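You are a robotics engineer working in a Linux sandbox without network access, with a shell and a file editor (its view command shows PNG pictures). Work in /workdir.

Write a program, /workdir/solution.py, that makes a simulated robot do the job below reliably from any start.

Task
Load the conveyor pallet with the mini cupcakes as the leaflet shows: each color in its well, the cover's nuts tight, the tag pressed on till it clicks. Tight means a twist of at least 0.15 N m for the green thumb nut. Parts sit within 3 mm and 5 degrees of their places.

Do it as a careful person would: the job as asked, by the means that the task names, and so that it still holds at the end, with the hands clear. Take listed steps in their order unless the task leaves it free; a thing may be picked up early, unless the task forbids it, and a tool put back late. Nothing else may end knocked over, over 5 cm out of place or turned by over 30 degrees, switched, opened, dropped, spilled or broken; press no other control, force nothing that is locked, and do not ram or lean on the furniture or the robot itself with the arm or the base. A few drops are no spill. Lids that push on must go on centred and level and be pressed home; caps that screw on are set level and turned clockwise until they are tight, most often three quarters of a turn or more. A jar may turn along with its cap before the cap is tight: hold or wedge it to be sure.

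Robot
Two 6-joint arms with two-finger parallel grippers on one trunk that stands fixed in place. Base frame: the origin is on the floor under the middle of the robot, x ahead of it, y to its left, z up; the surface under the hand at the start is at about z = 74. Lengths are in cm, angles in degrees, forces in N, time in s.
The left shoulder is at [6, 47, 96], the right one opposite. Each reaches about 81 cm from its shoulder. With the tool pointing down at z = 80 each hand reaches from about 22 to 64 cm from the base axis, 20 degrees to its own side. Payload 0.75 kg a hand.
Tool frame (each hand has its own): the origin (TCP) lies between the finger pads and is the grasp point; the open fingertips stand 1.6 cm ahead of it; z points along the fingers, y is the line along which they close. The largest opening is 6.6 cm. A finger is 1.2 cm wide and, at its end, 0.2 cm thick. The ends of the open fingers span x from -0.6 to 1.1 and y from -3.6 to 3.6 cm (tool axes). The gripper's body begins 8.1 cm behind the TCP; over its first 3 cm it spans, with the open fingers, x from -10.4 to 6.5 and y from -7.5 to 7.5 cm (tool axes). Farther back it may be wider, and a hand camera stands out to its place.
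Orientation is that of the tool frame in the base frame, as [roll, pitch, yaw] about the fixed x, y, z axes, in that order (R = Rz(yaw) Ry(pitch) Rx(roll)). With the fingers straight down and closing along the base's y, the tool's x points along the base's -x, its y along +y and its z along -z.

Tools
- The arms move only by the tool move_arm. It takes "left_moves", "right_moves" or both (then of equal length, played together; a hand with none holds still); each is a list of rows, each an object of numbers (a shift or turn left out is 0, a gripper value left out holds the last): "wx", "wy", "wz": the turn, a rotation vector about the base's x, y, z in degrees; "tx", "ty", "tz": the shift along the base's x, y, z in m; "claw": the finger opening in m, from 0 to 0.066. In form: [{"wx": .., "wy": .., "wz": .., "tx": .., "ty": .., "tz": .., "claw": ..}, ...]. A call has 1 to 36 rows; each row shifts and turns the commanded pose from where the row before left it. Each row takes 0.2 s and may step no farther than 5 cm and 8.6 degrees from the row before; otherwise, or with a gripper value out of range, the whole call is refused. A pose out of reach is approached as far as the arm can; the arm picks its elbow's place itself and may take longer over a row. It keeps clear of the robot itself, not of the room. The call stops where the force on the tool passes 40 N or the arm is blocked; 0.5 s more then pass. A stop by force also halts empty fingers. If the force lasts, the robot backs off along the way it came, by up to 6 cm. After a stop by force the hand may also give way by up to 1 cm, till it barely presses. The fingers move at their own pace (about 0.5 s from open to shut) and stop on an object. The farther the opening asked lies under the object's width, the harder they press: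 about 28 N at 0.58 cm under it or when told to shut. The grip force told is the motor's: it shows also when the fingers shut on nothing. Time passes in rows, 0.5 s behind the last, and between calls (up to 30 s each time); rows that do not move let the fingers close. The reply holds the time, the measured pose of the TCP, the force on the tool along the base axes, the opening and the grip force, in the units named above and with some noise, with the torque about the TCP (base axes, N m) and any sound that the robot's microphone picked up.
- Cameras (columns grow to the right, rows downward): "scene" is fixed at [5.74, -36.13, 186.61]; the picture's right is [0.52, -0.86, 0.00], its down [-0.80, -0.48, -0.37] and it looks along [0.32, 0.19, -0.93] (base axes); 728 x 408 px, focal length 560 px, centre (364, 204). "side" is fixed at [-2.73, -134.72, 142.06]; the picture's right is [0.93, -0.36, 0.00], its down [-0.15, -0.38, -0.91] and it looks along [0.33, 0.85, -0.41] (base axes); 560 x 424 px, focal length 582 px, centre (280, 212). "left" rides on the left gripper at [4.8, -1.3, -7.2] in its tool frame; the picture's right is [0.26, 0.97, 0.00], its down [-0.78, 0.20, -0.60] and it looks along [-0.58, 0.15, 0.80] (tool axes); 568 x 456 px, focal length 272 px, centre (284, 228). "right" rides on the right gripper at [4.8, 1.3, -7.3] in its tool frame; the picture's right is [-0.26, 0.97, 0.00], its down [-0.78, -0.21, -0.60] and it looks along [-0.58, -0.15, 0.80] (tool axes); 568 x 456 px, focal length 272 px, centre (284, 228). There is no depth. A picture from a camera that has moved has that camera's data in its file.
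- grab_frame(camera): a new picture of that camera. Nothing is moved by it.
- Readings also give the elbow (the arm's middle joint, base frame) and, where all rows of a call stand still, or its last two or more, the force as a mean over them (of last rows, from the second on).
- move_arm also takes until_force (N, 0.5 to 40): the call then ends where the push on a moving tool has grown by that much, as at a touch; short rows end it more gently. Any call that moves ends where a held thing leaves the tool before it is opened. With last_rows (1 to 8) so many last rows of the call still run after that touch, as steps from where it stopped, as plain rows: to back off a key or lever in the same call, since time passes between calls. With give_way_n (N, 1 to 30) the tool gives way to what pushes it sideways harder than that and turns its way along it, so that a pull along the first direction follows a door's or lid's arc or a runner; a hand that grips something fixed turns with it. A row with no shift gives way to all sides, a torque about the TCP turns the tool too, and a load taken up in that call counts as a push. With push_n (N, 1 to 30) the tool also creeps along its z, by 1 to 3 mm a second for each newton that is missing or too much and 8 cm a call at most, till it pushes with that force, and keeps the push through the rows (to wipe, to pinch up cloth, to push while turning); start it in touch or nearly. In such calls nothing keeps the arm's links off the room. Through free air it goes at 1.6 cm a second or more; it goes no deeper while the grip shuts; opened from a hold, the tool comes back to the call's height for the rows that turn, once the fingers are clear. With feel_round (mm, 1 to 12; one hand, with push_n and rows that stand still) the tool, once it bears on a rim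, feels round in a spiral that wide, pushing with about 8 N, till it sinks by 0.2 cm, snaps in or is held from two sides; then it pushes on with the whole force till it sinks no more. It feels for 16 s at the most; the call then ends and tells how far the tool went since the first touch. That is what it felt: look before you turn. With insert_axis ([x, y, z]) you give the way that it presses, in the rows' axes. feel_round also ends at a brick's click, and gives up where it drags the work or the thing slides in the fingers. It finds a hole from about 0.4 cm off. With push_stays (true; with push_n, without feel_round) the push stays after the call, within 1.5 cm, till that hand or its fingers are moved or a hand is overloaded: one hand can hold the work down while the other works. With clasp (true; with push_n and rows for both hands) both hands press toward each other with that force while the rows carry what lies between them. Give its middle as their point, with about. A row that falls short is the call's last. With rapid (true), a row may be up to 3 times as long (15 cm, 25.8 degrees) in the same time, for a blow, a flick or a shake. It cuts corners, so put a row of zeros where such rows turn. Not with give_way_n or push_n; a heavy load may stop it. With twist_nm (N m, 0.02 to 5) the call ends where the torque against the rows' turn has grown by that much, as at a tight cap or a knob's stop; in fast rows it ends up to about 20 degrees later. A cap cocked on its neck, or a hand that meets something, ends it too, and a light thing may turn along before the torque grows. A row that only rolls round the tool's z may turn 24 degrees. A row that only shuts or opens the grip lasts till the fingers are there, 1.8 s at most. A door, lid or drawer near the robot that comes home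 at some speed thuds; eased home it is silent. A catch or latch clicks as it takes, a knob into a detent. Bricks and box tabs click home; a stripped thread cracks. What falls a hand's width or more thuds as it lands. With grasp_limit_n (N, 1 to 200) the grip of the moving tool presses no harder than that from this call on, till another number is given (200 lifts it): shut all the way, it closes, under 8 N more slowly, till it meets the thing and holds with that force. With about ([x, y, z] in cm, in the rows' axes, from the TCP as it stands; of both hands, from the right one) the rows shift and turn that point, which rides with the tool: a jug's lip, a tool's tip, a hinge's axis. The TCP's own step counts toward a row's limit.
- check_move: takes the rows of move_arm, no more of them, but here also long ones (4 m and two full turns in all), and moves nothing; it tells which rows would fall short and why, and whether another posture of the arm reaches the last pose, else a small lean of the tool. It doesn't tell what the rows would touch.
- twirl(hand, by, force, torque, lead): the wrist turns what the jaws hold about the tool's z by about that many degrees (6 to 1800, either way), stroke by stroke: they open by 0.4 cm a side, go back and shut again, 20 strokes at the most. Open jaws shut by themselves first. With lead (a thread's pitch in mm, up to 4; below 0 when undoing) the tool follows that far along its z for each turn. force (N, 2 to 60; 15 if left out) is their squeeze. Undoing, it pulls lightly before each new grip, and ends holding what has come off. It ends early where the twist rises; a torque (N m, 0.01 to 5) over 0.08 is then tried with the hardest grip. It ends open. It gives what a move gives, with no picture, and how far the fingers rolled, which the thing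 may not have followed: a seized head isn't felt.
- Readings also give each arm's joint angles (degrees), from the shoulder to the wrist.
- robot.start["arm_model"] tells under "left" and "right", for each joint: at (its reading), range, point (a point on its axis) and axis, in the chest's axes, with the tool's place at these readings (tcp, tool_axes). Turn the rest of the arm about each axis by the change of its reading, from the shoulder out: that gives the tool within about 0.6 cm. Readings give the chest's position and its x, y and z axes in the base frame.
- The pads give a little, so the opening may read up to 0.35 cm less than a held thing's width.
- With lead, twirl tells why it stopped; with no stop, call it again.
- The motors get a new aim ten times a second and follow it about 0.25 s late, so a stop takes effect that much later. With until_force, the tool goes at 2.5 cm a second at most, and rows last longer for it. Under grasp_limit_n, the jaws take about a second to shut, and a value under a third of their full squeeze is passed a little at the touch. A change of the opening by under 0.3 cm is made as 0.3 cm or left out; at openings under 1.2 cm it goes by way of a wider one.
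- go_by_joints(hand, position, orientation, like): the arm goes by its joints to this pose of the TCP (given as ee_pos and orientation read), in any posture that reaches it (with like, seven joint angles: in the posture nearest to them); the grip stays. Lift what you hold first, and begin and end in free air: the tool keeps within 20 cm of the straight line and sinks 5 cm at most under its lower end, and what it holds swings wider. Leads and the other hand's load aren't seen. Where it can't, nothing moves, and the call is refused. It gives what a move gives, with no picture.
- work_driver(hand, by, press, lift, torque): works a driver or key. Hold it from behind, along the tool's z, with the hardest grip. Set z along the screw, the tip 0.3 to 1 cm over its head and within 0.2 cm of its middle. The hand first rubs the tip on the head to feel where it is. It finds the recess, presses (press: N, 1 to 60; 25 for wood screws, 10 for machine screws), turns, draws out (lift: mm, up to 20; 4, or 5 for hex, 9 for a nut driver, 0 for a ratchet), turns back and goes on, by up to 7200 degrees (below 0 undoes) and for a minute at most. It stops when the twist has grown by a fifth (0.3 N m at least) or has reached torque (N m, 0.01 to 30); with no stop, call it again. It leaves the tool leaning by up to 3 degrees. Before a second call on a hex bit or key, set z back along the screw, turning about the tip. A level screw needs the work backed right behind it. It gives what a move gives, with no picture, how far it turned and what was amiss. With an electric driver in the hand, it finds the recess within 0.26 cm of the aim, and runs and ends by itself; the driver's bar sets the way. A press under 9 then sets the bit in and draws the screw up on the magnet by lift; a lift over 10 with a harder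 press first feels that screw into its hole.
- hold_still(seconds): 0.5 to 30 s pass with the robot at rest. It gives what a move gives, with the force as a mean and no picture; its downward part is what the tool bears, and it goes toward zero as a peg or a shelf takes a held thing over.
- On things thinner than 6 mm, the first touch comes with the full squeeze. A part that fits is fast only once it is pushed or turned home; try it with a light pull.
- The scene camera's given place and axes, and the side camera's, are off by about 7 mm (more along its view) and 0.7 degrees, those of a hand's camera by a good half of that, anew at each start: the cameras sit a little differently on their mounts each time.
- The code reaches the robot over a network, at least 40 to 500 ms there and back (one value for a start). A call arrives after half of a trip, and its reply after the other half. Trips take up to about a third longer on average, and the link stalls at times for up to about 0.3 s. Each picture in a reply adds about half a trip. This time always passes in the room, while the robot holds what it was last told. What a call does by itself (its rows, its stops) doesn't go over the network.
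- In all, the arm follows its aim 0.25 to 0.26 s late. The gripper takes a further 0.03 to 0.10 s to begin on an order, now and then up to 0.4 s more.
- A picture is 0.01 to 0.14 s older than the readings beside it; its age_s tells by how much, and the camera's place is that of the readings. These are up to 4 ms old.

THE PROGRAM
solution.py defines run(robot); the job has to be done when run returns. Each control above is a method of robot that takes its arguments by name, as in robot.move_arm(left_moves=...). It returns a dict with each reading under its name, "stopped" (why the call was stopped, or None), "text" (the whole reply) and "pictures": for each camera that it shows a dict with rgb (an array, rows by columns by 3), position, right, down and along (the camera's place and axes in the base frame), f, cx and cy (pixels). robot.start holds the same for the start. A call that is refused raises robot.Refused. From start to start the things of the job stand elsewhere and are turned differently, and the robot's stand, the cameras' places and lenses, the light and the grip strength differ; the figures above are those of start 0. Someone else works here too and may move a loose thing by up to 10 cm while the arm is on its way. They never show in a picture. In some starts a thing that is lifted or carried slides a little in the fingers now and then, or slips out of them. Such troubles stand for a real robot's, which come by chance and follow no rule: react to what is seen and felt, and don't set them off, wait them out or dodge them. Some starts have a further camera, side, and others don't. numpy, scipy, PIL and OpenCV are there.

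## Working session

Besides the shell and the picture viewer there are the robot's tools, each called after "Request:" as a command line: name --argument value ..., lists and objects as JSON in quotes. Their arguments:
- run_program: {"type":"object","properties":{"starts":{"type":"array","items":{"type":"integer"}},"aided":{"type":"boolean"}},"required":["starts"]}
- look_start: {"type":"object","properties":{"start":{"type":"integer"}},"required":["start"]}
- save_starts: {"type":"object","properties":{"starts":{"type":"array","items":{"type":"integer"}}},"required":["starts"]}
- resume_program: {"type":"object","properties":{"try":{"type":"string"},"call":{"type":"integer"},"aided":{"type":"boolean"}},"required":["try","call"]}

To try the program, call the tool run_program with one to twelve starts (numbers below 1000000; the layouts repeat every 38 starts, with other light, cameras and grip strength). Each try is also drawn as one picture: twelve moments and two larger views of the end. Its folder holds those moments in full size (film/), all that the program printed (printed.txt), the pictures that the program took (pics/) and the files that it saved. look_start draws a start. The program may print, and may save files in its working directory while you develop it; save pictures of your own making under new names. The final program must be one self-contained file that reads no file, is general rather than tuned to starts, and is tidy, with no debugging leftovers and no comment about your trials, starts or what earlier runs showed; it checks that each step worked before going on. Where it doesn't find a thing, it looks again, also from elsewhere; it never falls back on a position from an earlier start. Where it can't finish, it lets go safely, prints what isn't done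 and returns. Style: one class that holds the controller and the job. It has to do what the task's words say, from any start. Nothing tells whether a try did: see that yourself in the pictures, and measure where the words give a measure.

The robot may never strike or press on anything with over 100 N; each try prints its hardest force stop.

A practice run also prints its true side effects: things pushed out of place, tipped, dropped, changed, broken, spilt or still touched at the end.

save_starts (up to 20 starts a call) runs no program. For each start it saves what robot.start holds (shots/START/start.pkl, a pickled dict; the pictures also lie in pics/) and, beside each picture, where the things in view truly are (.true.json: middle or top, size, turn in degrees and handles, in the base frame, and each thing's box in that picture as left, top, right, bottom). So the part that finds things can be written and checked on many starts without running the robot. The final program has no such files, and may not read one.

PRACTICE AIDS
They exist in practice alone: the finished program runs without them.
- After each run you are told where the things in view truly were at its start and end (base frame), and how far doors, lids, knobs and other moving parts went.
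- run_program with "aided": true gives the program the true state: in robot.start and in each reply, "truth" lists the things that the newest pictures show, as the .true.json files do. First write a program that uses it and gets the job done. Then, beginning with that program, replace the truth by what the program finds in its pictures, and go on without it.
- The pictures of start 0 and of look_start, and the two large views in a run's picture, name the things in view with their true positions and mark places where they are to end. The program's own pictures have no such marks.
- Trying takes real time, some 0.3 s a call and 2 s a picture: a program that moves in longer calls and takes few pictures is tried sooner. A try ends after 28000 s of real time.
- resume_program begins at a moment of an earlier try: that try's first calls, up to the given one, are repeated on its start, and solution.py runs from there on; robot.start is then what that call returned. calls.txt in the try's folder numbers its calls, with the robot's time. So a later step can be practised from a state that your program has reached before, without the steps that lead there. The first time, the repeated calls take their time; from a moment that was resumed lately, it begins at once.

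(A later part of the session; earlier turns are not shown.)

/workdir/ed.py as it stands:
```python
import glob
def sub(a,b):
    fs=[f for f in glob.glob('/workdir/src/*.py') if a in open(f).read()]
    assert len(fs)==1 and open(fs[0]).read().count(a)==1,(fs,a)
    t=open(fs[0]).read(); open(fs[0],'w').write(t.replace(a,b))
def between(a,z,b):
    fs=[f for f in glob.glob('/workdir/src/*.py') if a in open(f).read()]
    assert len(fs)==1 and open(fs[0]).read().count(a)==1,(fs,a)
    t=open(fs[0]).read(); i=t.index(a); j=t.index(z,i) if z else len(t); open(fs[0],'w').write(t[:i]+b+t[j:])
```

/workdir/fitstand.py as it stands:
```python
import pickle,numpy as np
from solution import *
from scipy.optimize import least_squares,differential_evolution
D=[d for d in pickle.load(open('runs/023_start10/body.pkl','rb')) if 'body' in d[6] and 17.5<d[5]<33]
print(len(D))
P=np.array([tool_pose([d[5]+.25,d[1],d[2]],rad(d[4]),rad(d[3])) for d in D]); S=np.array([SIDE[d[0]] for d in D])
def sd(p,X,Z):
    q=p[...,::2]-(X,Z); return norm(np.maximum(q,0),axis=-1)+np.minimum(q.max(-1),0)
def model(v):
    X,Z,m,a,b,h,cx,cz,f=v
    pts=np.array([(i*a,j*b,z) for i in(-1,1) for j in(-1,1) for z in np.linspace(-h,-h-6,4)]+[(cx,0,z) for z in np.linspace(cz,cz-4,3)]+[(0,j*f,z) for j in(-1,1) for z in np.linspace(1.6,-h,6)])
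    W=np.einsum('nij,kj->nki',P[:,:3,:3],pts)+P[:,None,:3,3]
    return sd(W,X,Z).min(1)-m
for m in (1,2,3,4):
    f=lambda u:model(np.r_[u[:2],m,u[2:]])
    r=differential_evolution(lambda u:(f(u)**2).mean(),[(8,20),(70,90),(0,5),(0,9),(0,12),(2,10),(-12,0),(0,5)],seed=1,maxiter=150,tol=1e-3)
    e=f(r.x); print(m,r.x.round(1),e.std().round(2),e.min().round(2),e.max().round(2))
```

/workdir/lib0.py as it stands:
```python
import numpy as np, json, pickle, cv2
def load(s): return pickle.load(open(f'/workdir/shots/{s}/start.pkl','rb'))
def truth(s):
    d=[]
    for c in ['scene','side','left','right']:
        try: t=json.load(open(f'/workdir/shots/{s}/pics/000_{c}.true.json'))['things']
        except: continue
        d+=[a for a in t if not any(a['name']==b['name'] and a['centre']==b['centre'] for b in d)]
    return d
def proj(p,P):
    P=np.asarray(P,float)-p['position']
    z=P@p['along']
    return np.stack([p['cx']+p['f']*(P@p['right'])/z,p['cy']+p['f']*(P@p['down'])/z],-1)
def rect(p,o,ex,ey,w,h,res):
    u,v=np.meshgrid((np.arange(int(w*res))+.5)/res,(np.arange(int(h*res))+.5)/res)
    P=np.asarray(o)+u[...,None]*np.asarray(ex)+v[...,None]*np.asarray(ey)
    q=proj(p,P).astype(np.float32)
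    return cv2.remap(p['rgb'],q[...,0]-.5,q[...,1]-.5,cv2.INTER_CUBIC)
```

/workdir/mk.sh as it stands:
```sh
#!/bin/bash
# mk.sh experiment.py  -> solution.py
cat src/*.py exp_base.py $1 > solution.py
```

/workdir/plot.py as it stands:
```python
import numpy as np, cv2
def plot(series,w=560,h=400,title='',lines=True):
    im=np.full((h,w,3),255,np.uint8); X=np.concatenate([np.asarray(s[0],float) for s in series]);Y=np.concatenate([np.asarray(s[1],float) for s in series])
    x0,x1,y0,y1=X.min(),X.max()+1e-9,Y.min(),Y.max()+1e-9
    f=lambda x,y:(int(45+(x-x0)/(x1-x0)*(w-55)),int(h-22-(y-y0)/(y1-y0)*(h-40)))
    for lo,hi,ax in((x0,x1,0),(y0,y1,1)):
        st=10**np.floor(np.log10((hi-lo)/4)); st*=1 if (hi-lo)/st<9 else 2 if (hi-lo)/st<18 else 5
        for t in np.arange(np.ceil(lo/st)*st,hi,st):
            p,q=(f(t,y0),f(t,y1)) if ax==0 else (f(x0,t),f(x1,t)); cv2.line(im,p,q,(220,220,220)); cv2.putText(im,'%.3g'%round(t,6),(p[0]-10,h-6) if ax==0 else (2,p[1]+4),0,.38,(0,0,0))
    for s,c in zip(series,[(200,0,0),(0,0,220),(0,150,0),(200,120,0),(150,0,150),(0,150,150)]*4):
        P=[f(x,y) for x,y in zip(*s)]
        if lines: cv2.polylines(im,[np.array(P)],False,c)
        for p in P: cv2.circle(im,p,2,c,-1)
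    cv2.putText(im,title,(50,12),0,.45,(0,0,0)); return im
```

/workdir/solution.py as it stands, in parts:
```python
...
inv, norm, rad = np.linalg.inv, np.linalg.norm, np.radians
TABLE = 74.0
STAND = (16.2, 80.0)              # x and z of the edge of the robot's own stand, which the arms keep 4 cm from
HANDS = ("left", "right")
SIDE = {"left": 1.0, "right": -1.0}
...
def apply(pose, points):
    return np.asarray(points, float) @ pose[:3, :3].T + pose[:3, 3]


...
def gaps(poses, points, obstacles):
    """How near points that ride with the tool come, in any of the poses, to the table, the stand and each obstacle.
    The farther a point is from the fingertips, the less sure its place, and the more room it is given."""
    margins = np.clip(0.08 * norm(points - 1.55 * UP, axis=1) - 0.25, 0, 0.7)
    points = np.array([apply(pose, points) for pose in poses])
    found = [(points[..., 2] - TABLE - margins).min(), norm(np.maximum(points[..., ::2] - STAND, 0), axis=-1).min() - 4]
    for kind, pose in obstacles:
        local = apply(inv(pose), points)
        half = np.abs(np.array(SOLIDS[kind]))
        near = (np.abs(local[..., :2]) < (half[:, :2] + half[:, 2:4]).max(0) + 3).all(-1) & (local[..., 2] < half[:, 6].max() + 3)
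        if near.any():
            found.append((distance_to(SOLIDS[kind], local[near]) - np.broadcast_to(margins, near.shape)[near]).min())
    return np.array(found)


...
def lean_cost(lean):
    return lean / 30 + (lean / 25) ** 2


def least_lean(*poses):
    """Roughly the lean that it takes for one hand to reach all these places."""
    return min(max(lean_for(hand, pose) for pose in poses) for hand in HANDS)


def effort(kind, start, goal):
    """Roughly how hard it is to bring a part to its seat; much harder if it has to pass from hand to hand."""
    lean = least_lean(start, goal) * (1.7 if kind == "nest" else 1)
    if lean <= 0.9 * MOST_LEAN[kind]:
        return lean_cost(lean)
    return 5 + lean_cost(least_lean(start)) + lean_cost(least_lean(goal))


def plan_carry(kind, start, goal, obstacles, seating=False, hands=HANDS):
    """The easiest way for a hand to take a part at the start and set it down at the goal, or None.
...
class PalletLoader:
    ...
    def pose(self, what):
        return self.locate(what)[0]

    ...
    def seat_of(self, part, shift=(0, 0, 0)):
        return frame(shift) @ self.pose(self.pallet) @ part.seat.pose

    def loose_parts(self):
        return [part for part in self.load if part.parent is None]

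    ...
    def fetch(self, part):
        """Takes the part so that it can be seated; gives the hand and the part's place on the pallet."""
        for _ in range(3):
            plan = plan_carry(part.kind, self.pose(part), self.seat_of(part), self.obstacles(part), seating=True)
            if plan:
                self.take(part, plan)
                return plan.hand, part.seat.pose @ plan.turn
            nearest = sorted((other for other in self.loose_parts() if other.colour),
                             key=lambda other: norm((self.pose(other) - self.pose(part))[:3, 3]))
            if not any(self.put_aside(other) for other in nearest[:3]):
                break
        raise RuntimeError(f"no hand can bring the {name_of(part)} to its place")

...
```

```bash
cd /workdir && cat >> fitstand.py <<'E'
e=model([16.2,84.2,2,1.8,6.2,5.1,5,-8.7,1.4])
import collections
R=collections.defaultdict(dict)
for d,x in zip(D,e): R[d[0][0],d[1],d[2],d[3]][d[4]]=(d[5],x)
for k,v in R.items(): print(k,' '.join('%4.1f/%4.1f'%v[h] if h in v else '    -    ' for h in range(-180,180,30)))
E
sed -i 's/^for m in (1,2,3,4):/for m in ():/' fitstand.py; python3 fitstand.py
```

```text
152
('l', 0, 75.9, 0) 20.0/ 0.2 22.5/-0.1 24.5/ 0.3 24.5/ 0.4 24.5/ 0.3 23.0/ 0.4 23.0/ 0.1 22.5/-0.1 24.5/ 0.3 25.0/ 0.9     -     22.5/-0.1
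('l', 0, 78, 0) 20.0/ 0.2 22.5/-0.1 23.5/-0.7 23.0/-1.1 24.0/-0.2 22.5/-0.1 20.0/ 0.2 22.5/-0.1 24.0/-0.2 23.0/-1.1     -     22.5/-0.1
('l', 0, 81, 0) 19.0/ 0.3 21.0/-0.1 22.5/-0.1 22.5/-0.1 22.5/-0.1 21.5/ 0.1 19.0/ 0.3 21.5/ 0.1 22.5/-0.1 22.5/-0.1     -     21.5/ 0.1
('l', 0, 77, 18) 18.0/-0.4 21.0/-0.2 23.0/-0.4 24.5/ 0.4 25.5/ 0.1 25.5/ 0.7 26.0/ 0.4 24.0/-0.6 25.5/ 0.1     -         -         -    
('l', 0, 77, 30)     -     20.0/-0.2 22.5/-0.3 25.0/ 0.9     -     26.5/-0.2 27.0/-0.6 25.5/-0.8     -         -         -         -    
('l', 22, 75.9, 0) 20.0/ 0.2 22.5/-0.1 24.5/ 0.3 24.5/ 0.4 24.5/ 0.3 23.0/ 0.4 23.0/ 0.1 22.5/-0.1 24.5/ 0.3 25.0/ 0.9     -         -    
('l', 22, 78, 0) 20.0/ 0.2 22.5/-0.1 23.5/-0.7 23.0/-1.1 24.0/-0.2 22.5/-0.1 20.0/ 0.2 22.5/-0.1 24.0/-0.2 23.0/-1.1     -         -    
('l', 22, 81, 0) 19.0/ 0.3 21.0/-0.1 22.5/-0.1 22.5/-0.1 22.5/-0.1 21.5/ 0.1 19.0/ 0.3 21.5/ 0.1 22.5/-0.1 22.5/-0.1     -         -    
('l', 22, 77, 18) 18.5/ 0.1 21.0/-0.2 23.0/-0.4 24.5/ 0.4     -     25.5/ 0.7 26.0/ 0.4 24.0/-0.6 25.5/ 0.1 24.5/ 0.4     -         -    
('l', 22, 77, 30) 18.0/-0.8 20.0/-0.2 22.5/-0.3     -         -         -     27.0/-0.6 25.5/-0.8 26.5/ 0.1 25.0/ 0.9     -         -    
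('l', 42, 77, 18)     -     21.0/-0.2     -         -         -         -         -         -         -         -     23.0/-0.4     -    
('l', 42, 77, 30)     -         -     22.5/-0.3     -         -         -         -         -         -     25.0/ 0.9     -         -    
('r', -12, 75.9, 0) 20.0/ 0.2 22.5/-0.1     -     25.0/ 0.9 24.5/ 0.3 22.5/-0.1 23.0/ 0.1 23.0/ 0.4 24.5/ 0.3 25.0/ 0.9 24.5/ 0.3 22.5/-0.1
('r', -12, 78, 0) 20.0/ 0.2 22.5/-0.1     -     23.0/-1.1 24.0/-0.2 22.5/-0.1 20.0/ 0.2 22.5/-0.1 24.0/-0.2 23.0/-1.1 23.5/-0.7 22.5/-0.1
('r', -12, 81, 0) 19.0/ 0.3 21.5/ 0.1     -     22.5/-0.1 22.5/-0.1 21.5/ 0.1 19.0/ 0.3 21.5/ 0.1 22.5/-0.1 22.5/-0.1 22.5/-0.1 21.0/-0.1
('r', -12, 77, 18) 18.5/ 0.1 21.0/-0.2     -     24.5/ 0.4 25.5/ 0.1 24.0/-0.6 26.0/ 0.4 25.5/ 0.7 25.5/ 0.1 24.5/ 0.4 23.0/-0.4 21.0/-0.2
('r', -12, 77, 30) 18.0/-0.8 20.0/-0.2     -     25.0/ 0.9 26.5/ 0.1 25.5/-0.8 27.0/-0.6 26.5/-0.2     -     25.0/ 0.9 22.5/-0.3 20.0/-0.2
```

```bash
cd /workdir && cat > t.py <<'E'
from ed import *
sub('''STAND = (16.2, 80.0)              # x and z of the edge of the robot's own stand, which the arms keep 4 cm from
''','''STAND = (16.2, 84.2)              # x and z of the edge of the robot's own stand
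BULK = [(x, y, z) for x, y in ((1.8, 6.2), (1.8, -6.2), (-1.8, 6.2), (-1.8, -6.2)) for z in (-5, -11)] + [
    (5, 0, -8.7), (5, 0, -12.7), (0, 1.4, 1.6), (0, -1.4, 1.6)]      # what an arm keeps clear of it, in the tool's axes
''')
sub('''    found = [(points[..., 2] - TABLE - margins).min(), norm(np.maximum(points[..., ::2] - STAND, 0), axis=-1).min() - 4]
''','''    bulk = np.array([apply(pose, BULK)[:, ::2] for pose in poses])
    found = [(points[..., 2] - TABLE - margins).min(), norm(np.maximum(bulk - STAND, 0), axis=-1).min() - 2.7]
''')
E
python3 t.py && cat src/*.py > solution.py && (timeout 550 python3 dry.py 1 31 & timeout 550 python3 dry.py 21 3; wait) | cut -c1-600
```

```text
21 22s br*:R0(2.2) or*:R0(3.5) SLIDE[-12.   -4.5][0, 0] ne:R0(2.2) pi:L0(3.5) br:R0(3.0) wh:R0(4.4) wh:L0(2.5) br:L0(3.5) pi:R6(2.8) co:L6(2.0) gr:L0(3.6) gr*:L0(5.0) gr:R0(4.5) or:R6(3.4) 
1 24s gr*:L0(4.0) gr*:R18(8.8) SLIDE[-3.   7.5][6, 0] ne:R0(1.7) pi:R6(2.7) br:R0(2.8) wh:R18(6.9) wh:L0(3.3) br:R6(3.0) pi:R0(2.5) co:L12(2.6) gr:L0(3.5) gr:R0(3.6) or:R12(3.8) 
3 19s br*:L0(0.7) br*:R0(0.7) SLIDE[-10.5  -1.5][0, 6] ne:R6(2.0) wh:R12(3.3) pi:L6(2.7) br:R0(2.5) br:L0(2.7) wh:L0(2.5) pi:R0(2.5) co:L12(2.5) gr:L0(3.5) gr*:L0(4.2) gr:R0(3.7) or:R6(3.6) 
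31 40s br*:R0(0.7) pi*:R0(0.7) or*:R0(3.5) SLIDE[-7.5 -6. ][42, 0] ne:R0(1.8) br:R0(2.5) pi:R0(2.5) wh:R0(4.0) pi:R0(2.5) wh*:L18(1.7) wh:R0(2.5) br:R30(6.8) gr*:L39(8.7) gr*:L0(4.0) gr*:L0(4.0) gr*:L0(4.0) gr*:L0(4.0) gr*:L0(4.0) gr*:L0(4.0) gr*:L0(4.0) gr*:L0(4.0) gr*:L0(4.0) gr*:L0(4.0) gr*:L0(4.0) gr*:L0(4.0) gr*:L0(4.0) gr*:L0(4.0) 
    At 0 s: no hand can bring the cover to its place | At 0 s: no hand can bring the cover to its place | At 0 s: no hand can bring the cover to its place | At 0 s: no hand can bring the cover to its place | At 0 s: no hand can bring the cover to its place | Not done: cover, green nut, green nut, orange
```

```bash
cd /workdir && python3 d1.py >/dev/null 2>&1; ls v/lay.png
```

```text
v/lay.png
```

View /workdir/v/lay.png

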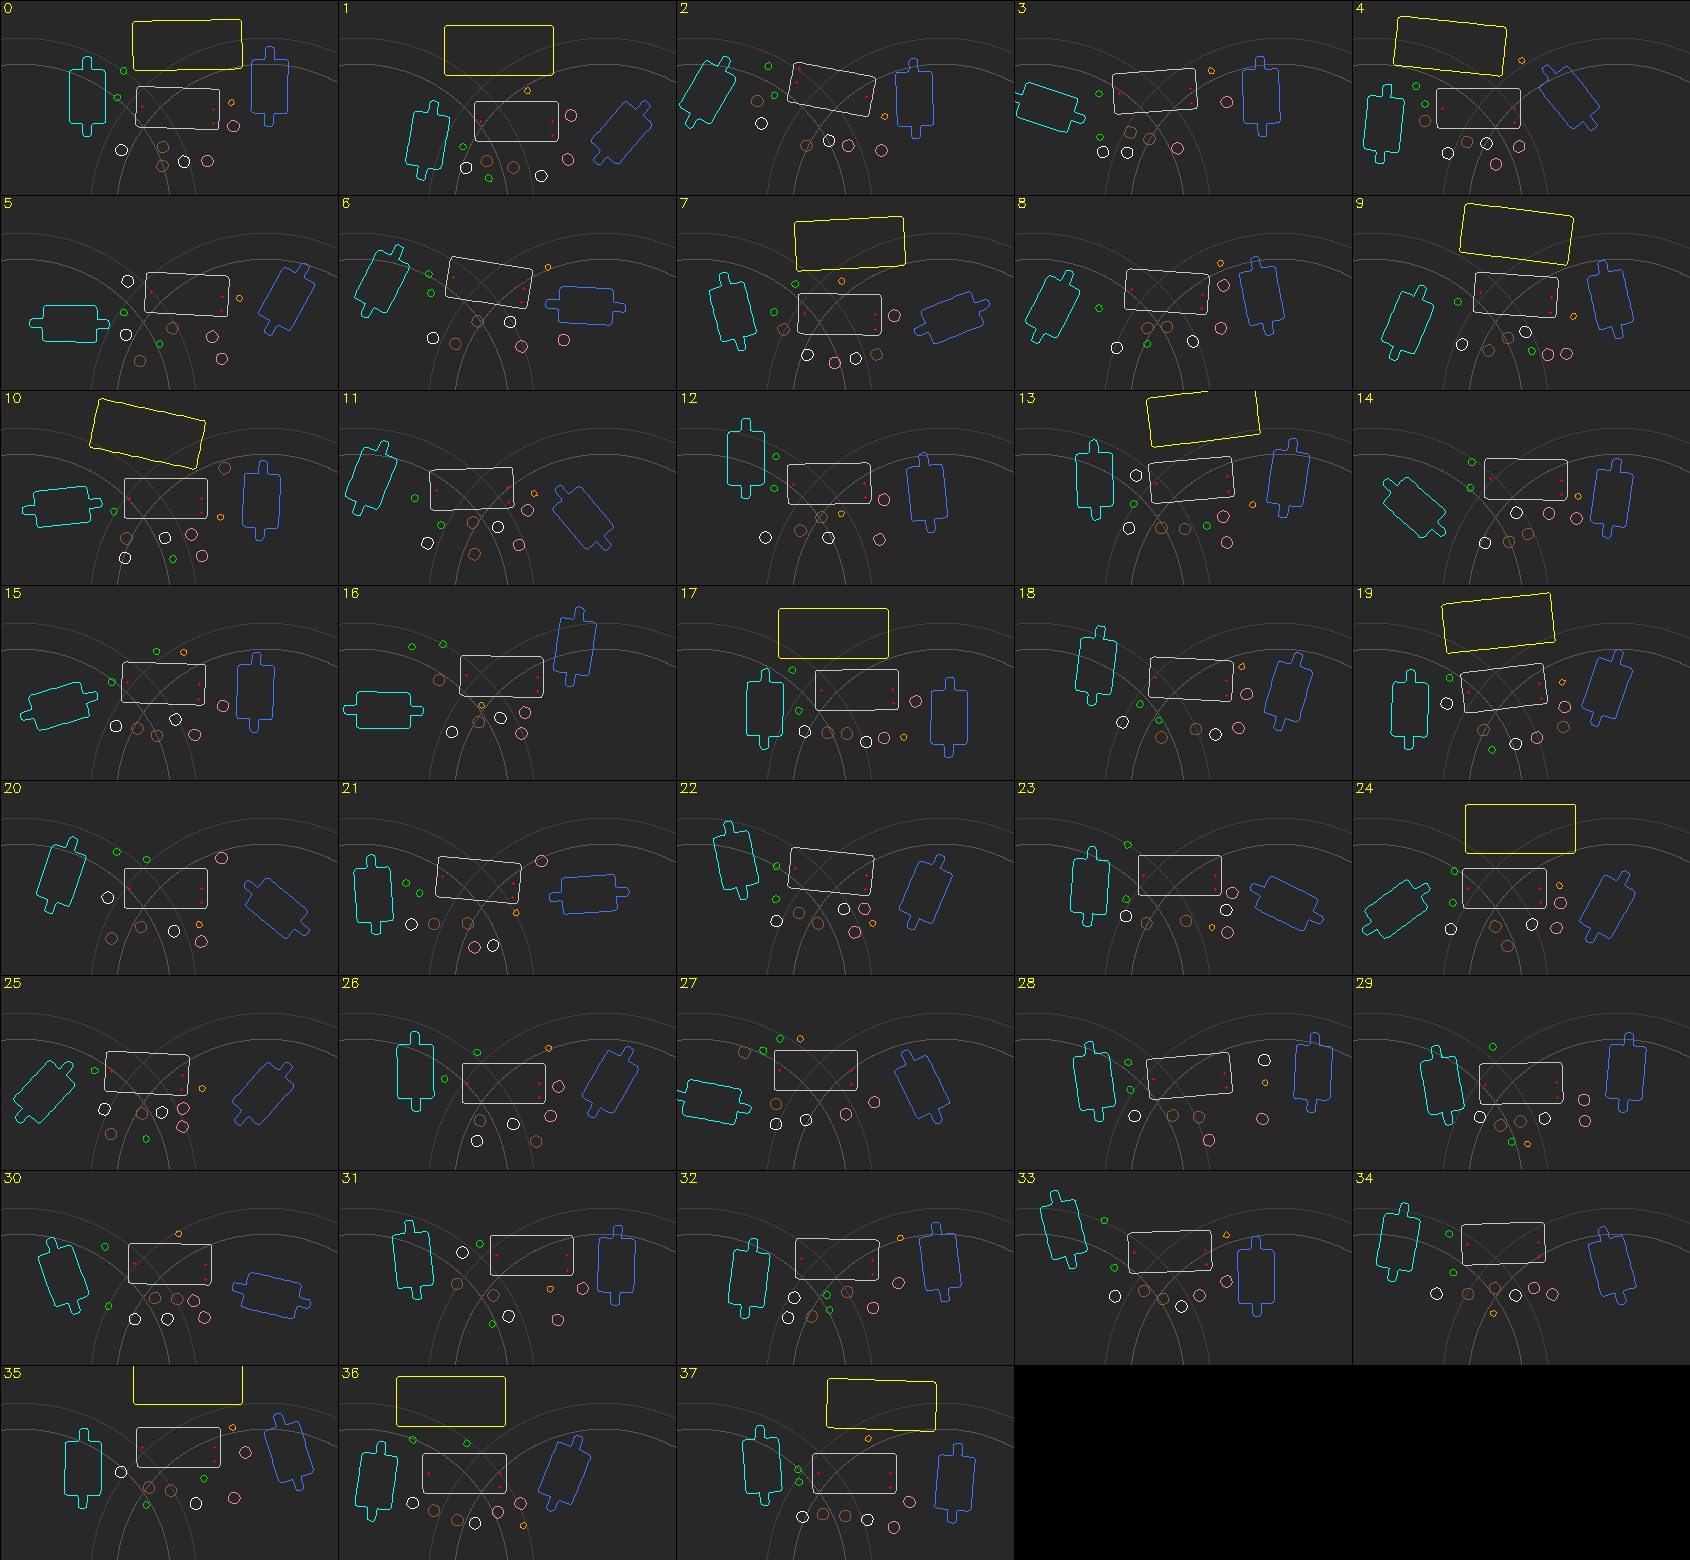

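```bash
cd /workdir && cat > t.py <<'E'
from ed import *
sub('''    return 5 + lean_cost(least_lean(start)) + lean_cost(least_lean(goal))
''','''    if kind in ("nest", "cover"):
        return 10 + lean_cost(lean)
    return 5 + lean_cost(least_lean(start)) + lean_cost(least_lean(goal))
''')
sub('''    """Roughly how hard it is to bring a part to its seat; much harder if it has to pass from hand to hand."""''',
'''    """Roughly how hard it is to bring a part to its seat; much harder if one hand can't do it alone."""''')
sub('''            nearest = sorted((other for other in self.loose_parts() if other.colour),
''','''            if not part.colour and not plan_carry(part.kind, self.pose(part), self.seat_of(part), [], seating=True):
                self.workplace = None
                break
            nearest = sorted((other for other in self.loose_parts() if other.colour),
''')
E
python3 t.py && cat src/*.py > solution.py && (timeout 550 python3 dry.py 31 16 & timeout 550 python3 dry.py 33 35 34; wait) | cut -c1-600
```

```text
33 18s br*:R12(1.3) br*:L6(0.9) wh*:R6(0.9) pi*:R0(0.7) SLIDE[-10.5   0. ][12, 6] ne:R6(2.0) pi:R24(4.6) wh:R12(3.9) br:R0(2.5) br:L18(3.9) wh:L0(2.5) pi:R0(2.5) co:L24(3.7) gr:L0(3.5) gr*:L30(6.5) gr:R0(3.6) or:R6(3.5) 
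31 24s br*:L0(0.7) br*:R0(0.7) wh*:R0(0.7) gr*:R42(9.2) or*:R0(3.5) SLIDE[-12.   10.5][45, 0] ne:R0(1.7) pi:R6(2.7) br:R0(2.5) wh:R0(4.1) wh:L18(3.6) br:R6(2.9) pi:R0(2.5) co:L30(4.7) gr:R0(3.7) gr:L0(3.5) or:R6(3.5) 
35 26s wh*:R30(4.2) br*:R0(0.7) br*:R0(0.7) wh*:R0(0.7) gr*:R0(4.0) SLIDE[-10.5   9. ][30, 0] ne:R6(2.0) pi:R24(5.1) wh:R12(3.9) br:R0(2.5) wh:R12(3.1) br:R6(2.9) pi:R0(2.5) co:L24(3.8) gr:R0(3.6) gr:L0(4.7) or:R6(3.5) 
16 22s br*:R0(0.7) wh*:R0(0.7) pi*:R0(0.7) or*:L6(3.8) SLIDE[-9.   4.5][12, 0] ne:R6(2.0) pi:L6(2.7) wh:R6(3.6) br:R0(2.5) br:L6(2.8) wh:L0(2.5) pi:R0(2.5) co:L18(2.9) gr*:L24(5.8) gr:R0(3.8) gr*:L12(4.6) gr:L0(3.6) or:R6(3.6) 
34 24s br*:L0(0.7) br*:R6(0.9) wh*:R0(0.7) pi*:R0(0.7) pi*:R0(0.7) SLIDE[-13.5  -1.5][18, 12] ne:R6(2.0) pi:R24(4.1) wh:R12(3.9) br:R0(2.5) br:L18(3.6) wh:L0(2.5) pi:R0(2.5) co:L24(3.5) gr:L0(3.5) gr*:L18(5.2) gr:R0(3.7) or:R6(3.7) 
```

```bash
cd /workdir && ./mk.sh e0.py && mkdir -p dryrun && cat tools.py | head -40
```

```text
import glob,pickle,sys
exec(''.join(open(f).read() for f in sorted(glob.glob('/workdir/src/*.py'))))
from an import grid
from scipy import ndimage as ndi
from plot import plot
np.set_printoptions(suppress=True,precision=2,linewidth=200)
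def rlog(run): return pickle.load(open(glob.glob(f'/workdir/runs/{run}')[0]+'/log.pkl','rb'))
def views_of(log,kind,tag=None,k=0):
    out=[]
    for e in log:
        if e['cam'] in HANDS and (tag is None or e['tag']==tag):
            P=[p for kk,c,p in e['things'] if kk==kind][k]
            out.append((e['pic'],inv(e['eye'])@P,finger_mask(e['pic'],inv(e['tools'][e['cam']])@e['eye'],e['reply'][e['cam']+'_grip_width'])))
    return out
def ticks(im,x0,x1,y0,y1,res,txt=''):
    st=.5 if x1-x0<7 else 1
    for x in np.arange(np.ceil(x0/st)*st,x1,st): X=int((x-x0)*res); cv2.line(im,(X,0),(X,6),(255,0,0)); cv2.putText(im,'%g'%x,(X-10,16),0,.33,(255,0,0))
    for y in np.arange(np.ceil(y0/st)*st,y1,st): Y=int((y1-y)*res); cv2.line(im,(0,Y),(6,Y),(255,0,0)); cv2.putText(im,'%g'%y,(8,Y+3),0,.33,(255,0,0))
    cv2.putText(im,txt,(40,im.shape[0]-5),0,.4,(255,255,0)); return im
def stack(views,z,x0,x1,y0,y1,res,maxd=35,grad=False,gain=1,plane='xy'):
    u,v=np.meshgrid(x0+(np.arange(int((x1-x0)*res))+.5)/res,y1-(np.arange(int((y1-y0)*res))+.5)/res)
    X=np.stack({'xy':[u,v,0*u+z],'xz':[u,0*u+z,v],'yz':[0*u+z,u,v]}[plane],-1); acc=0;W=1e-6
    for p,M,mask in views:
        C=apply(M,X); q=project(p,C); w=(sample(np.pad(1-mask[1:-1,1:-1],1).astype(np.float32),q)>.99)&(norm(C,axis=-1)<maxd)&(C[...,2]>1)
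        im=cv2.remap(p['rgb'],*np.moveaxis(q.astype(np.float32),-1,0),cv2.INTER_CUBIC).astype(np.float32)
        if grad:
            g=np.sqrt(im.mean(2)+10); g=np.hypot(ndi.gaussian_filter(g,1.5,order=(0,1)),ndi.gaussian_filter(g,1.5,order=(1,0))); im=np.repeat((g*res/grad).clip(0,1)[...,None]*400,3,2)
        acc=acc+im*w[...,None];W=W+w[...,None]
    return ticks((gain*acc/W).clip(0,255).astype(np.uint8).copy(),x0,x1,y0,y1,res,'%s %g'%(plane,z))
def overlay(e,S=1,gamma=.7,label=''):
    im=cv2.resize((255*(e['pic']['rgb']/255.)**gamma).astype(np.uint8),None,fx=S,fy=S,interpolation=cv2.INTER_CUBIC)
    for kind,ok,f in e.get('fits',[]):
        if f:
            for u,g in zip(f[0],f[1]): cv2.circle(im,tuple(int(round(x*4)) for x in (u+.5)*S-.5),4,((0,255,0) if ok else (255,255,0)) if g else (255,0,0),-1,shift=2)
    cv2.putText(im,label+' '+e['tag']+' '+e['cam'],(4,im.shape[0]-6),0,.45,(255,255,0))
    return im
import os
from PIL import Image
def rl(run):
    d=glob.glob(f'/workdir/runs/{run}')[0]; log=pickle.load(open(d+'/log.pkl','rb'))
```

Request:
run_program --starts '[9,10,24,26,5,12]' --aided true

```text
start 9: the program ran to its end; ended at 206 s after 90 calls; force stops 0; side effects: none; picture: runs/024_start9/film.png
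truly, at the start (base frame, cm): conveyor pallet middle [49.7, -7.8, 75.9], turned -94.0 degrees; nest plate middle [48.0, -44.2, 75.8], turned 13.0 degrees; pink mini cupcake middle [27.1, -27.2, 76.7], turned 177.0 degrees; white mini cupcake middle [30.8, 12.9, 76.7], turned -68.0 degrees; brown mini cupcake middle [33.2, -4.8, 76.7], turned -1.0 degrees; white mini cupcake middle [35.5, -11.6, 76.7], turned 24.0 degrees; brown mini cupcake middle [28.5, 2.6, 76.7], turned -38.0 degrees; pink mini cupcake middle [26.8, -20.1, 76.7], turned -85.0 degrees; clear cover middle [39.0, 33.7, 77.9], turned 157.0 degrees; green thumb nut middle [28.2, -13.9, 74.8], turned -113.0 degrees; green thumb nut middle [47.2, 14.5, 74.8], turned -149.0 degrees; orange tag middle [41.5, -30.1, 74.9], turned 151.0 degrees; cupcake pallet leaflet middle [73.3, -8.1, 87.3], turned -97.0 degrees
truly, at the end (base frame, cm): conveyor pallet middle [49.7, -7.8, 75.9], turned -94.0 degrees; nest plate middle [48.0, -44.2, 75.8], turned 13.0 degrees; pink mini cupcake middle [27.1, -27.2, 76.7], turned 177.0 degrees; white mini cupcake middle [30.8, 12.9, 76.7], turned -68.0 degrees; brown mini cupcake middle [29.1, -38.1, 76.7], turned -46.0 degrees; white mini cupcake middle [35.6, -11.5, 76.7], turned 24.0 degrees; brown mini cupcake middle [28.5, 2.6, 76.7], turned -38.0 degrees; pink mini cupcake middle [26.8, -20.1, 76.7], turned -85.0 degrees; clear cover middle [39.0, 33.7, 77.9], turned 157.0 degrees; green thumb nut middle [28.2, -13.9, 74.8], turned -113.0 degrees; green thumb nut middle [47.2, 14.5, 74.8], turned -149.0 degrees; orange tag middle [41.5, -30.1, 74.9], turned 151.0 degrees
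At 126 s: stopped in row 1 (right hand): the held thing left the tool; the commanded pose is now the measured one
At 163 s: stopped in row 1 (right hand): the held thing left the tool; the commanded pose is now the measured one
At 198 s: stopped in row 1 (right hand): the held thing left the tool; the commanded pose is now the measured one
Not done: nest, pink cupcake, white cupcake, brown cupcake, white cupcake, brown cupcake, pink cupcake, cover, green nut, green nut, orange tag

start 10: the program ran to its end; ended at 621 s after 350 calls; force stops 0; side effects: none; picture: runs/024_start10/film.png
truly, at the start (base frame, cm): conveyor pallet middle [46.5, -8.5, 75.9], turned -90.0 degrees; nest plate middle [45.6, -45.4, 75.8], turned 177.0 degrees; pink mini cupcake middle [32.5, -18.5, 76.7], turned 85.0 degrees; white mini cupcake middle [23.5, 7.1, 76.7], turned -101.0 degrees; brown mini cupcake middle [58.1, -31.2, 76.7], turned -133.0 degrees; white mini cupcake middle [31.2, -8.3, 76.7], turned -30.0 degrees; brown mini cupcake middle [31.1, 6.5, 76.7], turned -50.0 degrees; pink mini cupcake middle [24.4, -22.5, 76.7], turned -27.0 degrees; clear cover middle [43.3, 31.3, 77.9], turned 96.0 degrees; green thumb nut middle [23.2, -11.4, 74.8], turned 92.0 degrees; green thumb nut middle [41.4, 11.3, 74.8], turned -37.0 degrees; orange tag middle [39.3, -29.6, 74.9], turned 121.0 degrees; cupcake pallet leaflet middle [71.4, -1.6, 87.3], turned -102.0 degrees
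truly, at the end (base frame, cm): conveyor pallet middle [45.1, -6.5, 75.9], turned -87.0 degrees; nest plate middle [45.0, -6.4, 77.8], turned -87.0 degrees; pink mini cupcake middle [48.2, 0.5, 77.9], turned 88.0 degrees; white mini cupcake middle [41.3, 0.2, 77.9], turned 25.0 degrees; brown mini cupcake middle [48.9, -13.1, 77.9], turned -102.0 degrees; white mini cupcake middle [48.3, -6.3, 77.9], turned -88.0 degrees; brown mini cupcake middle [41.5, -6.7, 77.9], turned -83.0 degrees; pink mini cupcake middle [24.4, -22.5, 76.7], turned -27.0 degrees; clear cover middle [43.3, 31.3, 77.9], turned 96.0 degrees; green thumb nut middle [23.2, -11.4, 74.8], turned 92.0 degrees; green thumb nut middle [32.8, 15.5, 74.8], turned -39.0 degrees; orange tag middle [39.3, -29.6, 74.9], turned 121.0 degrees
At 168 s: the right hand has no hold of the nest
At 257 s: stopped in row 1 (right hand): the held thing left the tool; the commanded pose is now the measured one
At 281 s: stopped in row 1 (right hand): the held thing left the tool; the commanded pose is now the measured one
At 387 s: stopped in row 1 (right hand): the held thing left the tool; the commanded pose is now the measured one
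At 460 s: stopped in row 1 (right hand): the held thing left the tool; the commanded pose is now the measured one
At 488 s: stopped in row 1 (right hand): the held thing left the tool; the commanded pose is now the measured one
At 577 s: stopped in row 4 (left hand): the held thing left the tool; the commanded pose is now the measured one
At 578 s: stopped in row 1 (left hand): the held thing left the tool; the commanded pose is now the measured one
At 621 s: can't find the white cupcake
Not done: white cupcake, pink cupcake, cover, green nut, green nut, orange tag

start 24: the program ran to its end; ended at 276 s after 151 calls; force stops 0; side effects: none; picture: runs/024_start24/film.png
truly, at the start (base frame, cm): conveyor pallet middle [46.5, -3.5, 75.9], turned -90.0 degrees; nest plate middle [39.4, -43.1, 75.8], turned -29.0 degrees; pink mini cupcake middle [40.9, -25.0, 76.7], turned -20.0 degrees; white mini cupcake middle [30.8, 17.2, 76.7], turned 100.0 degrees; brown mini cupcake middle [31.8, 0.1, 76.7], turned 179.0 degrees; white mini cupcake middle [32.7, -14.1, 76.7], turned 111.0 degrees; brown mini cupcake middle [24.3, -4.6, 76.7], turned -42.0 degrees; pink mini cupcake middle [31.2, -23.5, 76.7], turned 92.0 degrees; clear cover middle [38.5, 38.2, 77.9], turned -54.0 degrees; green thumb nut middle [53.2, 15.8, 74.8], turned -107.0 degrees; green thumb nut middle [41.0, 16.4, 74.8], turned 65.0 degrees; orange tag middle [47.6, -24.7, 74.9], turned 85.0 degrees; cupcake pallet leaflet middle [69.6, -9.6, 87.3], turned -90.0 degrees
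truly, at the end (base frame, cm): conveyor pallet middle [45.4, -4.4, 75.9], turned -91.0 degrees; nest plate middle [45.4, -4.5, 77.8], turned 89.0 degrees; pink mini cupcake middle [40.9, -25.0, 76.7], turned -20.0 degrees; white mini cupcake middle [30.8, 17.2, 76.7], turned 100.0 degrees; brown mini cupcake middle [31.8, 0.1, 76.7], turned 179.0 degrees; white mini cupcake middle [32.7, -14.1, 76.7], turned 111.0 degrees; brown mini cupcake middle [24.3, -4.6, 76.7], turned -42.0 degrees; pink mini cupcake middle [26.8, -16.5, 76.6], turned 89.0 degrees; clear cover middle [38.5, 38.2, 77.9], turned -54.0 degrees; green thumb nut middle [53.2, 15.8, 74.8], turned -107.0 degrees; green thumb nut middle [41.0, 16.4, 74.8], turned 65.0 degrees; orange tag middle [47.6, -24.7, 74.9], turned 85.0 degrees
At 130 s: the right hand has no hold of the nest
At 221 s: stopped in row 2 (right hand): the held thing left the tool; the commanded pose is now the measured one
At 254 s: stopped in row 1 (right hand): the held thing left the tool; the commanded pose is now the measured one
At 269 s: the pink cupcake isn't where it should be
Not done: pink cupcake, white cupcake, brown cupcake, white cupcake, brown cupcake, pink cupcake, cover, green nut, green nut, orange tag

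start 26: the program ran to its end; ended at 1332 s after 565 calls; force stops 0; side effects: none; picture: runs/024_start26/film.png
truly, at the start (base frame, cm): conveyor pallet middle [46.5, -8.5, 75.9], turned -90.0 degrees; nest plate middle [47.0, -49.6, 75.8], turned -30.0 degrees; pink mini cupcake middle [45.2, -29.7, 76.7], turned 22.0 degrees; white mini cupcake middle [24.4, 1.7, 76.7], turned 179.0 degrees; brown mini cupcake middle [24.2, -21.0, 76.7], turned 57.0 degrees; white mini cupcake middle [30.9, -12.2, 76.7], turned 81.0 degrees; brown mini cupcake middle [32.2, 0.5, 76.7], turned -27.0 degrees; pink mini cupcake middle [33.9, -26.6, 76.7], turned 74.0 degrees; clear cover middle [51.0, 25.4, 77.9], turned 1.0 degrees; green thumb nut middle [48.2, 14.2, 74.8], turned -74.0 degrees; green thumb nut middle [58.4, 1.6, 74.8], turned -136.0 degrees; orange tag middle [59.9, -25.9, 74.9], turned 9.0 degrees
truly, at the end (base frame, cm): conveyor pallet middle [45.0, -6.4, 75.9], turned -87.0 degrees; nest plate middle [45.0, -6.4, 77.8], turned 93.0 degrees; pink mini cupcake middle [42.1, -13.3, 77.9], turned 41.0 degrees; white mini cupcake middle [41.3, 0.4, 77.9], turned 77.0 degrees; brown mini cupcake middle [48.8, -12.8, 77.9], turned 76.0 degrees; white mini cupcake middle [48.3, -6.1, 77.9], turned 26.0 degrees; brown mini cupcake middle [41.7, -6.5, 77.9], turned -53.0 degrees; pink mini cupcake middle [47.9, 0.6, 77.9], turned 108.0 degrees; clear cover middle [45.0, -6.4, 80.5], turned -87.0 degrees; green thumb nut middle [44.3, 7.3, 77.8], turned 174.0 degrees; green thumb nut middle [30.9, -18.8, 74.8], turned -1.0 degrees; orange tag middle [59.9, -25.9, 74.9], turned 9.0 degrees
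At 830 s: the green nut doesn't sit in its place
At 1180 s: the green nut doesn't sit in its place
At 1323 s: the green nut doesn't sit in its place
Not done: green nut, green nut, orange tag

start 5: the program ran to its end; ended at 243 s after 119 calls; force stops 0; side effects: none; picture: runs/024_start5/film.png
truly, at the start (base frame, cm): conveyor pallet middle [50.0, -16.7, 75.9], turned -93.0 degrees; nest plate middle [48.2, -55.1, 75.8], turned 151.0 degrees; pink mini cupcake middle [33.7, -26.5, 76.7], turned -73.0 degrees; white mini cupcake middle [55.0, 6.1, 76.7], turned 94.0 degrees; brown mini cupcake middle [36.9, -11.1, 76.7], turned 7.0 degrees; white mini cupcake middle [34.4, 6.7, 76.7], turned 71.0 degrees; brown mini cupcake middle [24.3, 1.3, 76.7], turned 167.0 degrees; pink mini cupcake middle [25.2, -30.1, 76.7], turned 69.0 degrees; clear cover middle [38.7, 28.3, 77.9], turned 89.0 degrees; green thumb nut middle [30.8, -6.2, 74.8], turned 79.0 degrees; green thumb nut middle [43.0, 7.6, 74.8], turned -93.0 degrees; orange tag middle [48.5, -36.8, 74.9], turned -92.0 degrees
truly, at the end (base frame, cm): conveyor pallet middle [50.0, -16.7, 75.9], turned -93.0 degrees; nest plate middle [48.2, -55.1, 75.8], turned 151.0 degrees; pink mini cupcake middle [33.8, -26.5, 76.7], turned -73.0 degrees; white mini cupcake middle [55.0, 6.1, 76.7], turned 94.0 degrees; brown mini cupcake middle [33.7, -36.7, 76.7], turned -23.0 degrees; white mini cupcake middle [24.4, 9.8, 76.7], turned 101.0 degrees; brown mini cupcake middle [24.3, 1.3, 76.7], turned 167.0 degrees; pink mini cupcake middle [25.2, -30.1, 76.7], turned 69.0 degrees; clear cover middle [38.7, 28.3, 77.9], turned 89.0 degrees; green thumb nut middle [30.8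, -6.2, 74.8], turned 79.0 degrees; green thumb nut middle [43.0, 7.6, 74.8], turned -93.0 degrees; orange tag middle [48.5, -36.8, 74.9], turned -92.0 degrees
At 170 s: stopped in row 1 (right hand): the held thing left the tool; the commanded pose is now the measured one
At 205 s: stopped in row 1 (right hand): the held thing left the tool; the commanded pose is now the measured one
At 234 s: stopped in row 1 (right hand): the held thing left the tool; the commanded pose is now the measured one
Not done: nest, pink cupcake, white cupcake, brown cupcake, white cupcake, brown cupcake, pink cupcake, cover, green nut, green nut, orange tag

start 12: the program ran to its end; ended at 2104 s after 847 calls; force stops 0; side effects: none; picture: runs/024_start12/film.png
truly, at the start (base frame, cm): conveyor pallet middle [52.1, -3.8, 75.9], turned -89.0 degrees; nest plate middle [48.7, -41.4, 75.8], turned -174.0 degrees; pink mini cupcake middle [30.7, -23.1, 76.7], turned 170.0 degrees; white mini cupcake middle [31.5, 20.7, 76.7], turned -65.0 degrees; brown mini cupcake middle [39.3, -0.8, 76.7], turned -4.0 degrees; white mini cupcake middle [31.3, -3.4, 76.7], turned 174.0 degrees; brown mini cupcake middle [34.1, 7.3, 76.7], turned -23.0 degrees; pink mini cupcake middle [46.0, -24.9, 76.7], turned 75.0 degrees; clear cover middle [61.9, 28.3, 77.9], turned 0.0 degrees; green thumb nut middle [62.6, 16.7, 74.8], turned 39.0 degrees; green thumb nut middle [50.4, 17.4, 74.8], turned -134.0 degrees; orange tag middle [40.7, -8.3, 74.9], turned -83.0 degrees
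truly, at the end (base frame, cm): conveyor pallet middle [43.4, -4.0, 75.9], turned -92.0 degrees; nest plate middle [43.4, -4.0, 77.8], turned -92.0 degrees; pink mini cupcake middle [46.9, 2.8, 77.9], turned 156.0 degrees; white mini cupcake middle [40.2, 3.0, 77.9], turned -67.0 degrees; brown mini cupcake middle [40.1, -3.7, 77.9], turned -65.0 degrees; white mini cupcake middle [46.7, -3.9, 77.9], turned 130.0 degrees; brown mini cupcake middle [46.6, -10.7, 77.9], turned -36.0 degrees; pink mini cupcake middle [39.9, -10.5, 77.9], turned 94.0 degrees; clear cover middle [43.4, -4.0, 80.5], turned -92.0 degrees; green thumb nut middle [62.6, 16.7, 74.8], turned 39.0 degrees; green thumb nut middle [43.9, 9.7, 77.8], turned 43.0 degrees; orange tag middle [29.0, -12.2, 74.9], turned -68.0 degrees
At 457 s: the pink cupcake isn't where it should be
At 485 s: stopped in row 4 (right hand): the held thing left the tool; the commanded pose is now the measured one
At 642 s: the cover doesn't go over the studs
At 1062 s: the green nut doesn't sit in its place
At 1580 s: the nut doesn't get tight
At 2096 s: the nut doesn't get tight
Not done: green nut, green nut, orange tag
```

```bash
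cd /workdir; grep -h -B3 -A3 '!!!' runs/024_start9/log.txt | cut -c1-220 | head -30; grep -h GRIP runs/024_start*/log.txt | sort | awk '{print $3,$4,$5}' | tr '\n' ';'; echo; grep -h '!!!' runs/024_start*/log.txt | cut -c1-200
```

```text
t121 reach_for<take<put_aside right [ 35.32 -11.26  77.2 ] err [ 0.02  0.1  -0.12] [ 0.  -0.1  0.1] F [-2.4, -3.1, 0.1] w 5.76 
   #21 reach_for right white cupcake ok p0.91 l308 s0 true [35.5, -11.6, 76.7] tilt 0 off [-0.35  0.15  0.  ]
t124 settle<reach_for<take right [ 35.33 -11.27  77.2 ] err [-0.06  0.06  0.04] [0.2 0.  0.2] F [0.6, 0.3, -0.9] w 5.76 
!!! t126 grip<close_on<close_on stopped in row 1 (right hand): the held thing left the tool; the commanded pose is now the measured one None []
GRIP right cupcake 3.84 1.7
== FAILED take RuntimeError('stopped in row 1 (right hand): the held thing left the tool; the commanded pose is now the measured one')
== FAILED put_aside RuntimeError('stopped in row 1 (right hand): the held thing left the tool; the commanded pose is now the measured one')
--
t157 settle<reach_for<take right [ 35.37 -11.28  77.2 ] err [-0.18 -0.16 -0.01] [-0.4  0.2 -0.1] F [3.2, 4.1, -2.2] w 5.83 
t159 settle<reach_for<take right [ 35.37 -11.28  77.2 ] err [-0.06  0.05  0.08] [ 0.  -0.  -0.2] F [-0.1, -1.5, -2.0] w 5.83 
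t161 settle<reach_for<take right [ 35.37 -11.28  77.2 ] err [-0.01  0.02  0.06] [ 0.1 -0.1  0.2] F [-1.9, -1.1, -0.4] w 5.83 
!!! t163 grip<close_on<close_on stopped in row 1 (right hand): the held thing left the tool; the commanded pose is now the measured one None []
GRIP right cupcake 3.92 1.5
== FAILED take RuntimeError('stopped in row 1 (right hand): the held thing left the tool; the commanded pose is now the measured one')
== FAILED put_aside RuntimeError('stopped in row 1 (right hand): the held thing left the tool; the commanded pose is now the measured one')
--
t192 reach_for<take<put_aside right [ 35.38 -11.29  77.2 ] err [-0.09 -0.14  0.12] [-0.2  0.1 -0.3] F [3.3, 6.8, -1.7] w 5.82 
   #29 reach_for right white cupcake ok p0.84 l281 s1 true [35.6, -11.6, 76.7] tilt 0 off [-0.39  0.14  0.  ]
t194 settle<reach_for<take right [ 35.39 -11.28  77.2 ] err [0.02 0.05 0.02] [ 0.1 -0.1 -0.2] F [2.6, 3.9, -1.8] w 5.82 
!!! t198 grip<close_on<close_on stopped in row 1 (right hand): the held thing left the tool; the commanded pose is now the measured one None []
GRIP right cupcake 3.92 2.2
== FAILED take RuntimeError('stopped in row 1 (right hand): the held thing left the tool; the commanded pose is now the measured one')
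== FAILED put_aside RuntimeError('stopped in row 1 (right hand): the held thing left the tool; the commanded pose is now the measured one')
cover 3.07 26.8;cover 3.07 27.0;cover 3.08 27.8;cupcake 3.96 2.8;cupcake 3.99 2.5;cupcake 3.99 3.5;cupcake 4.0 3.2;nut 2.6 13.4;nut 2.64 13.8;nut 2.65 13.6;stud 0.51 31.9;stud 0.52 27.2;stud 0.52 28.4;stud 0.54 23.9;cupcake 3.84 1.7;cupcake 3.87 0.0;cupcake 3.91 1.6;cupcake 3.92 1.5;cupcake 3.92 2.2;cupcake 3.93 0.0;cupcake 3.93 0.1;cupcake 3.93 1.6;cupcake 3.93 1.9;cupcake 3.93 3.3;cupcake 3.96 1.8;cupcake 3.96 3.0;cupcake 3.96 4.0;cupcake 3.97 4.4;cupcake 3.98 2.7;cupcake 3.98 3.0;cupcake 3.98 3.0;cupcake 3.98 3.4;cupcake 3.98 3.4;cupcake 3.99 3.1;cupcake 4.0 3.0;cupcake 4.0 3.5;cupcake 4.0 3.6;cupcake 4.01 6.0;cupcake 4.02 1.7;cupcake 4.02 3.4;cupcake 4.02 4.4;cupcake 4.03 3.3;cupcake 4.03 3.5;cupcake 4.03 3.7;cupcake 4.03 3.7;cupcake 4.05 4.5;nest 1.14 23.8;nest 1.14 27.2;nest 1.14 27.8;nest 1.16 31.8;nest 2.41 32.2;nest 2.43 23.6;nut 2.57 13.7;stud 0.51 31.5;stud 0.52 26.4;stud 0.53 28.1;stud 0.54 23.6;tag 2.31 13.5;
!!! t257 grip<close_on<close_on stopped in row 1 (right hand): the held thing left the tool; the commanded pose is now the measured one None []
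!!! t281 take<fetch<seat_cupcake stopped in row 1 (right hand): the held thing left the tool; the commanded pose is now the measured one None []
!!! t387 grip<close_on<close_on stopped in row 1 (right hand): the held thing left the tool; the commanded pose is now the measured one None []
!!! t460 grip<close_on<close_on stopped in row 1 (right hand): the held thing left the tool; the commanded pose is now the measured one None []
!!! t488 grip<close_on<close_on stopped in row 1 (right hand): the held thing left the tool; the commanded pose is now the measured one None []
!!! t577 settle<hover<set_down stopped in row 4 (left hand): the held thing left the tool; the commanded pose is now the measured one None []
!!! t578 rise<withdraw<withdraw stopped in row 1 (left hand): the held thing left the tool; the commanded pose is now the measured one None []
!!! t485 take<fetch<seat_cupcake stopped in row 4 (right hand): the held thing left the tool; the commanded pose is now the measured one None []
!!! t221 take<fetch<seat_cupcake stopped in row 2 (right hand): the held thing left the tool; the commanded pose is now the measured one None []
!!! t254 grip<close_on<close_on stopped in row 1 (right hand): the held thing left the tool; the commanded pose is now the measured one None []
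!!! t170 grip<close_on<close_on stopped in row 1 (right hand): the held thing left the tool; the commanded pose is now the measured one None []
!!! t205 grip<close_on<close_on stopped in row 1 (right hand): the held thing left the tool; the commanded pose is now the measured one None []
!!! t234 grip<close_on<close_on stopped in row 1 (right hand): the held thing left the tool; the commanded pose is now the measured one None []
!!! t126 grip<close_on<close_on stopped in row 1 (right hand): the held thing left the tool; the commanded pose is now the measured one None []
!!! t163 grip<close_on<close_on stopped in row 1 (right hand): the held thing left the tool; the commanded pose is now the measured one None []
!!! t198 grip<close_on<close_on stopped in row 1 (right hand): the held thing left the tool; the commanded pose is now the measured one None []
```

```bash
cd /workdir && sed -n 58,75p runs/024_start9/calls.txt | cut -c1-260; ls runs/024_start9
```

```text
58 130.0 s move_arm
59 131.1 s go_by_joints
60 135.2 s move_arm
61 135.6 s grab_frame
62 145.1 s move_arm
63 148.9 s move_arm
64 149.3 s grab_frame
65 151.9 s move_arm
66 152.3 s grab_frame
67 154.8 s move_arm
68 155.2 s grab_frame
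69 157.2 s move_arm
70 158.9 s move_arm
71 160.6 s move_arm
72 163.2 s move_arm
73 164.4 s move_arm
74 166.7 s move_arm
75 167.8 s go_by_joints
calls.txt
film
film.png
log.pkl
log.txt
pics
printed.txt
solution.py
```

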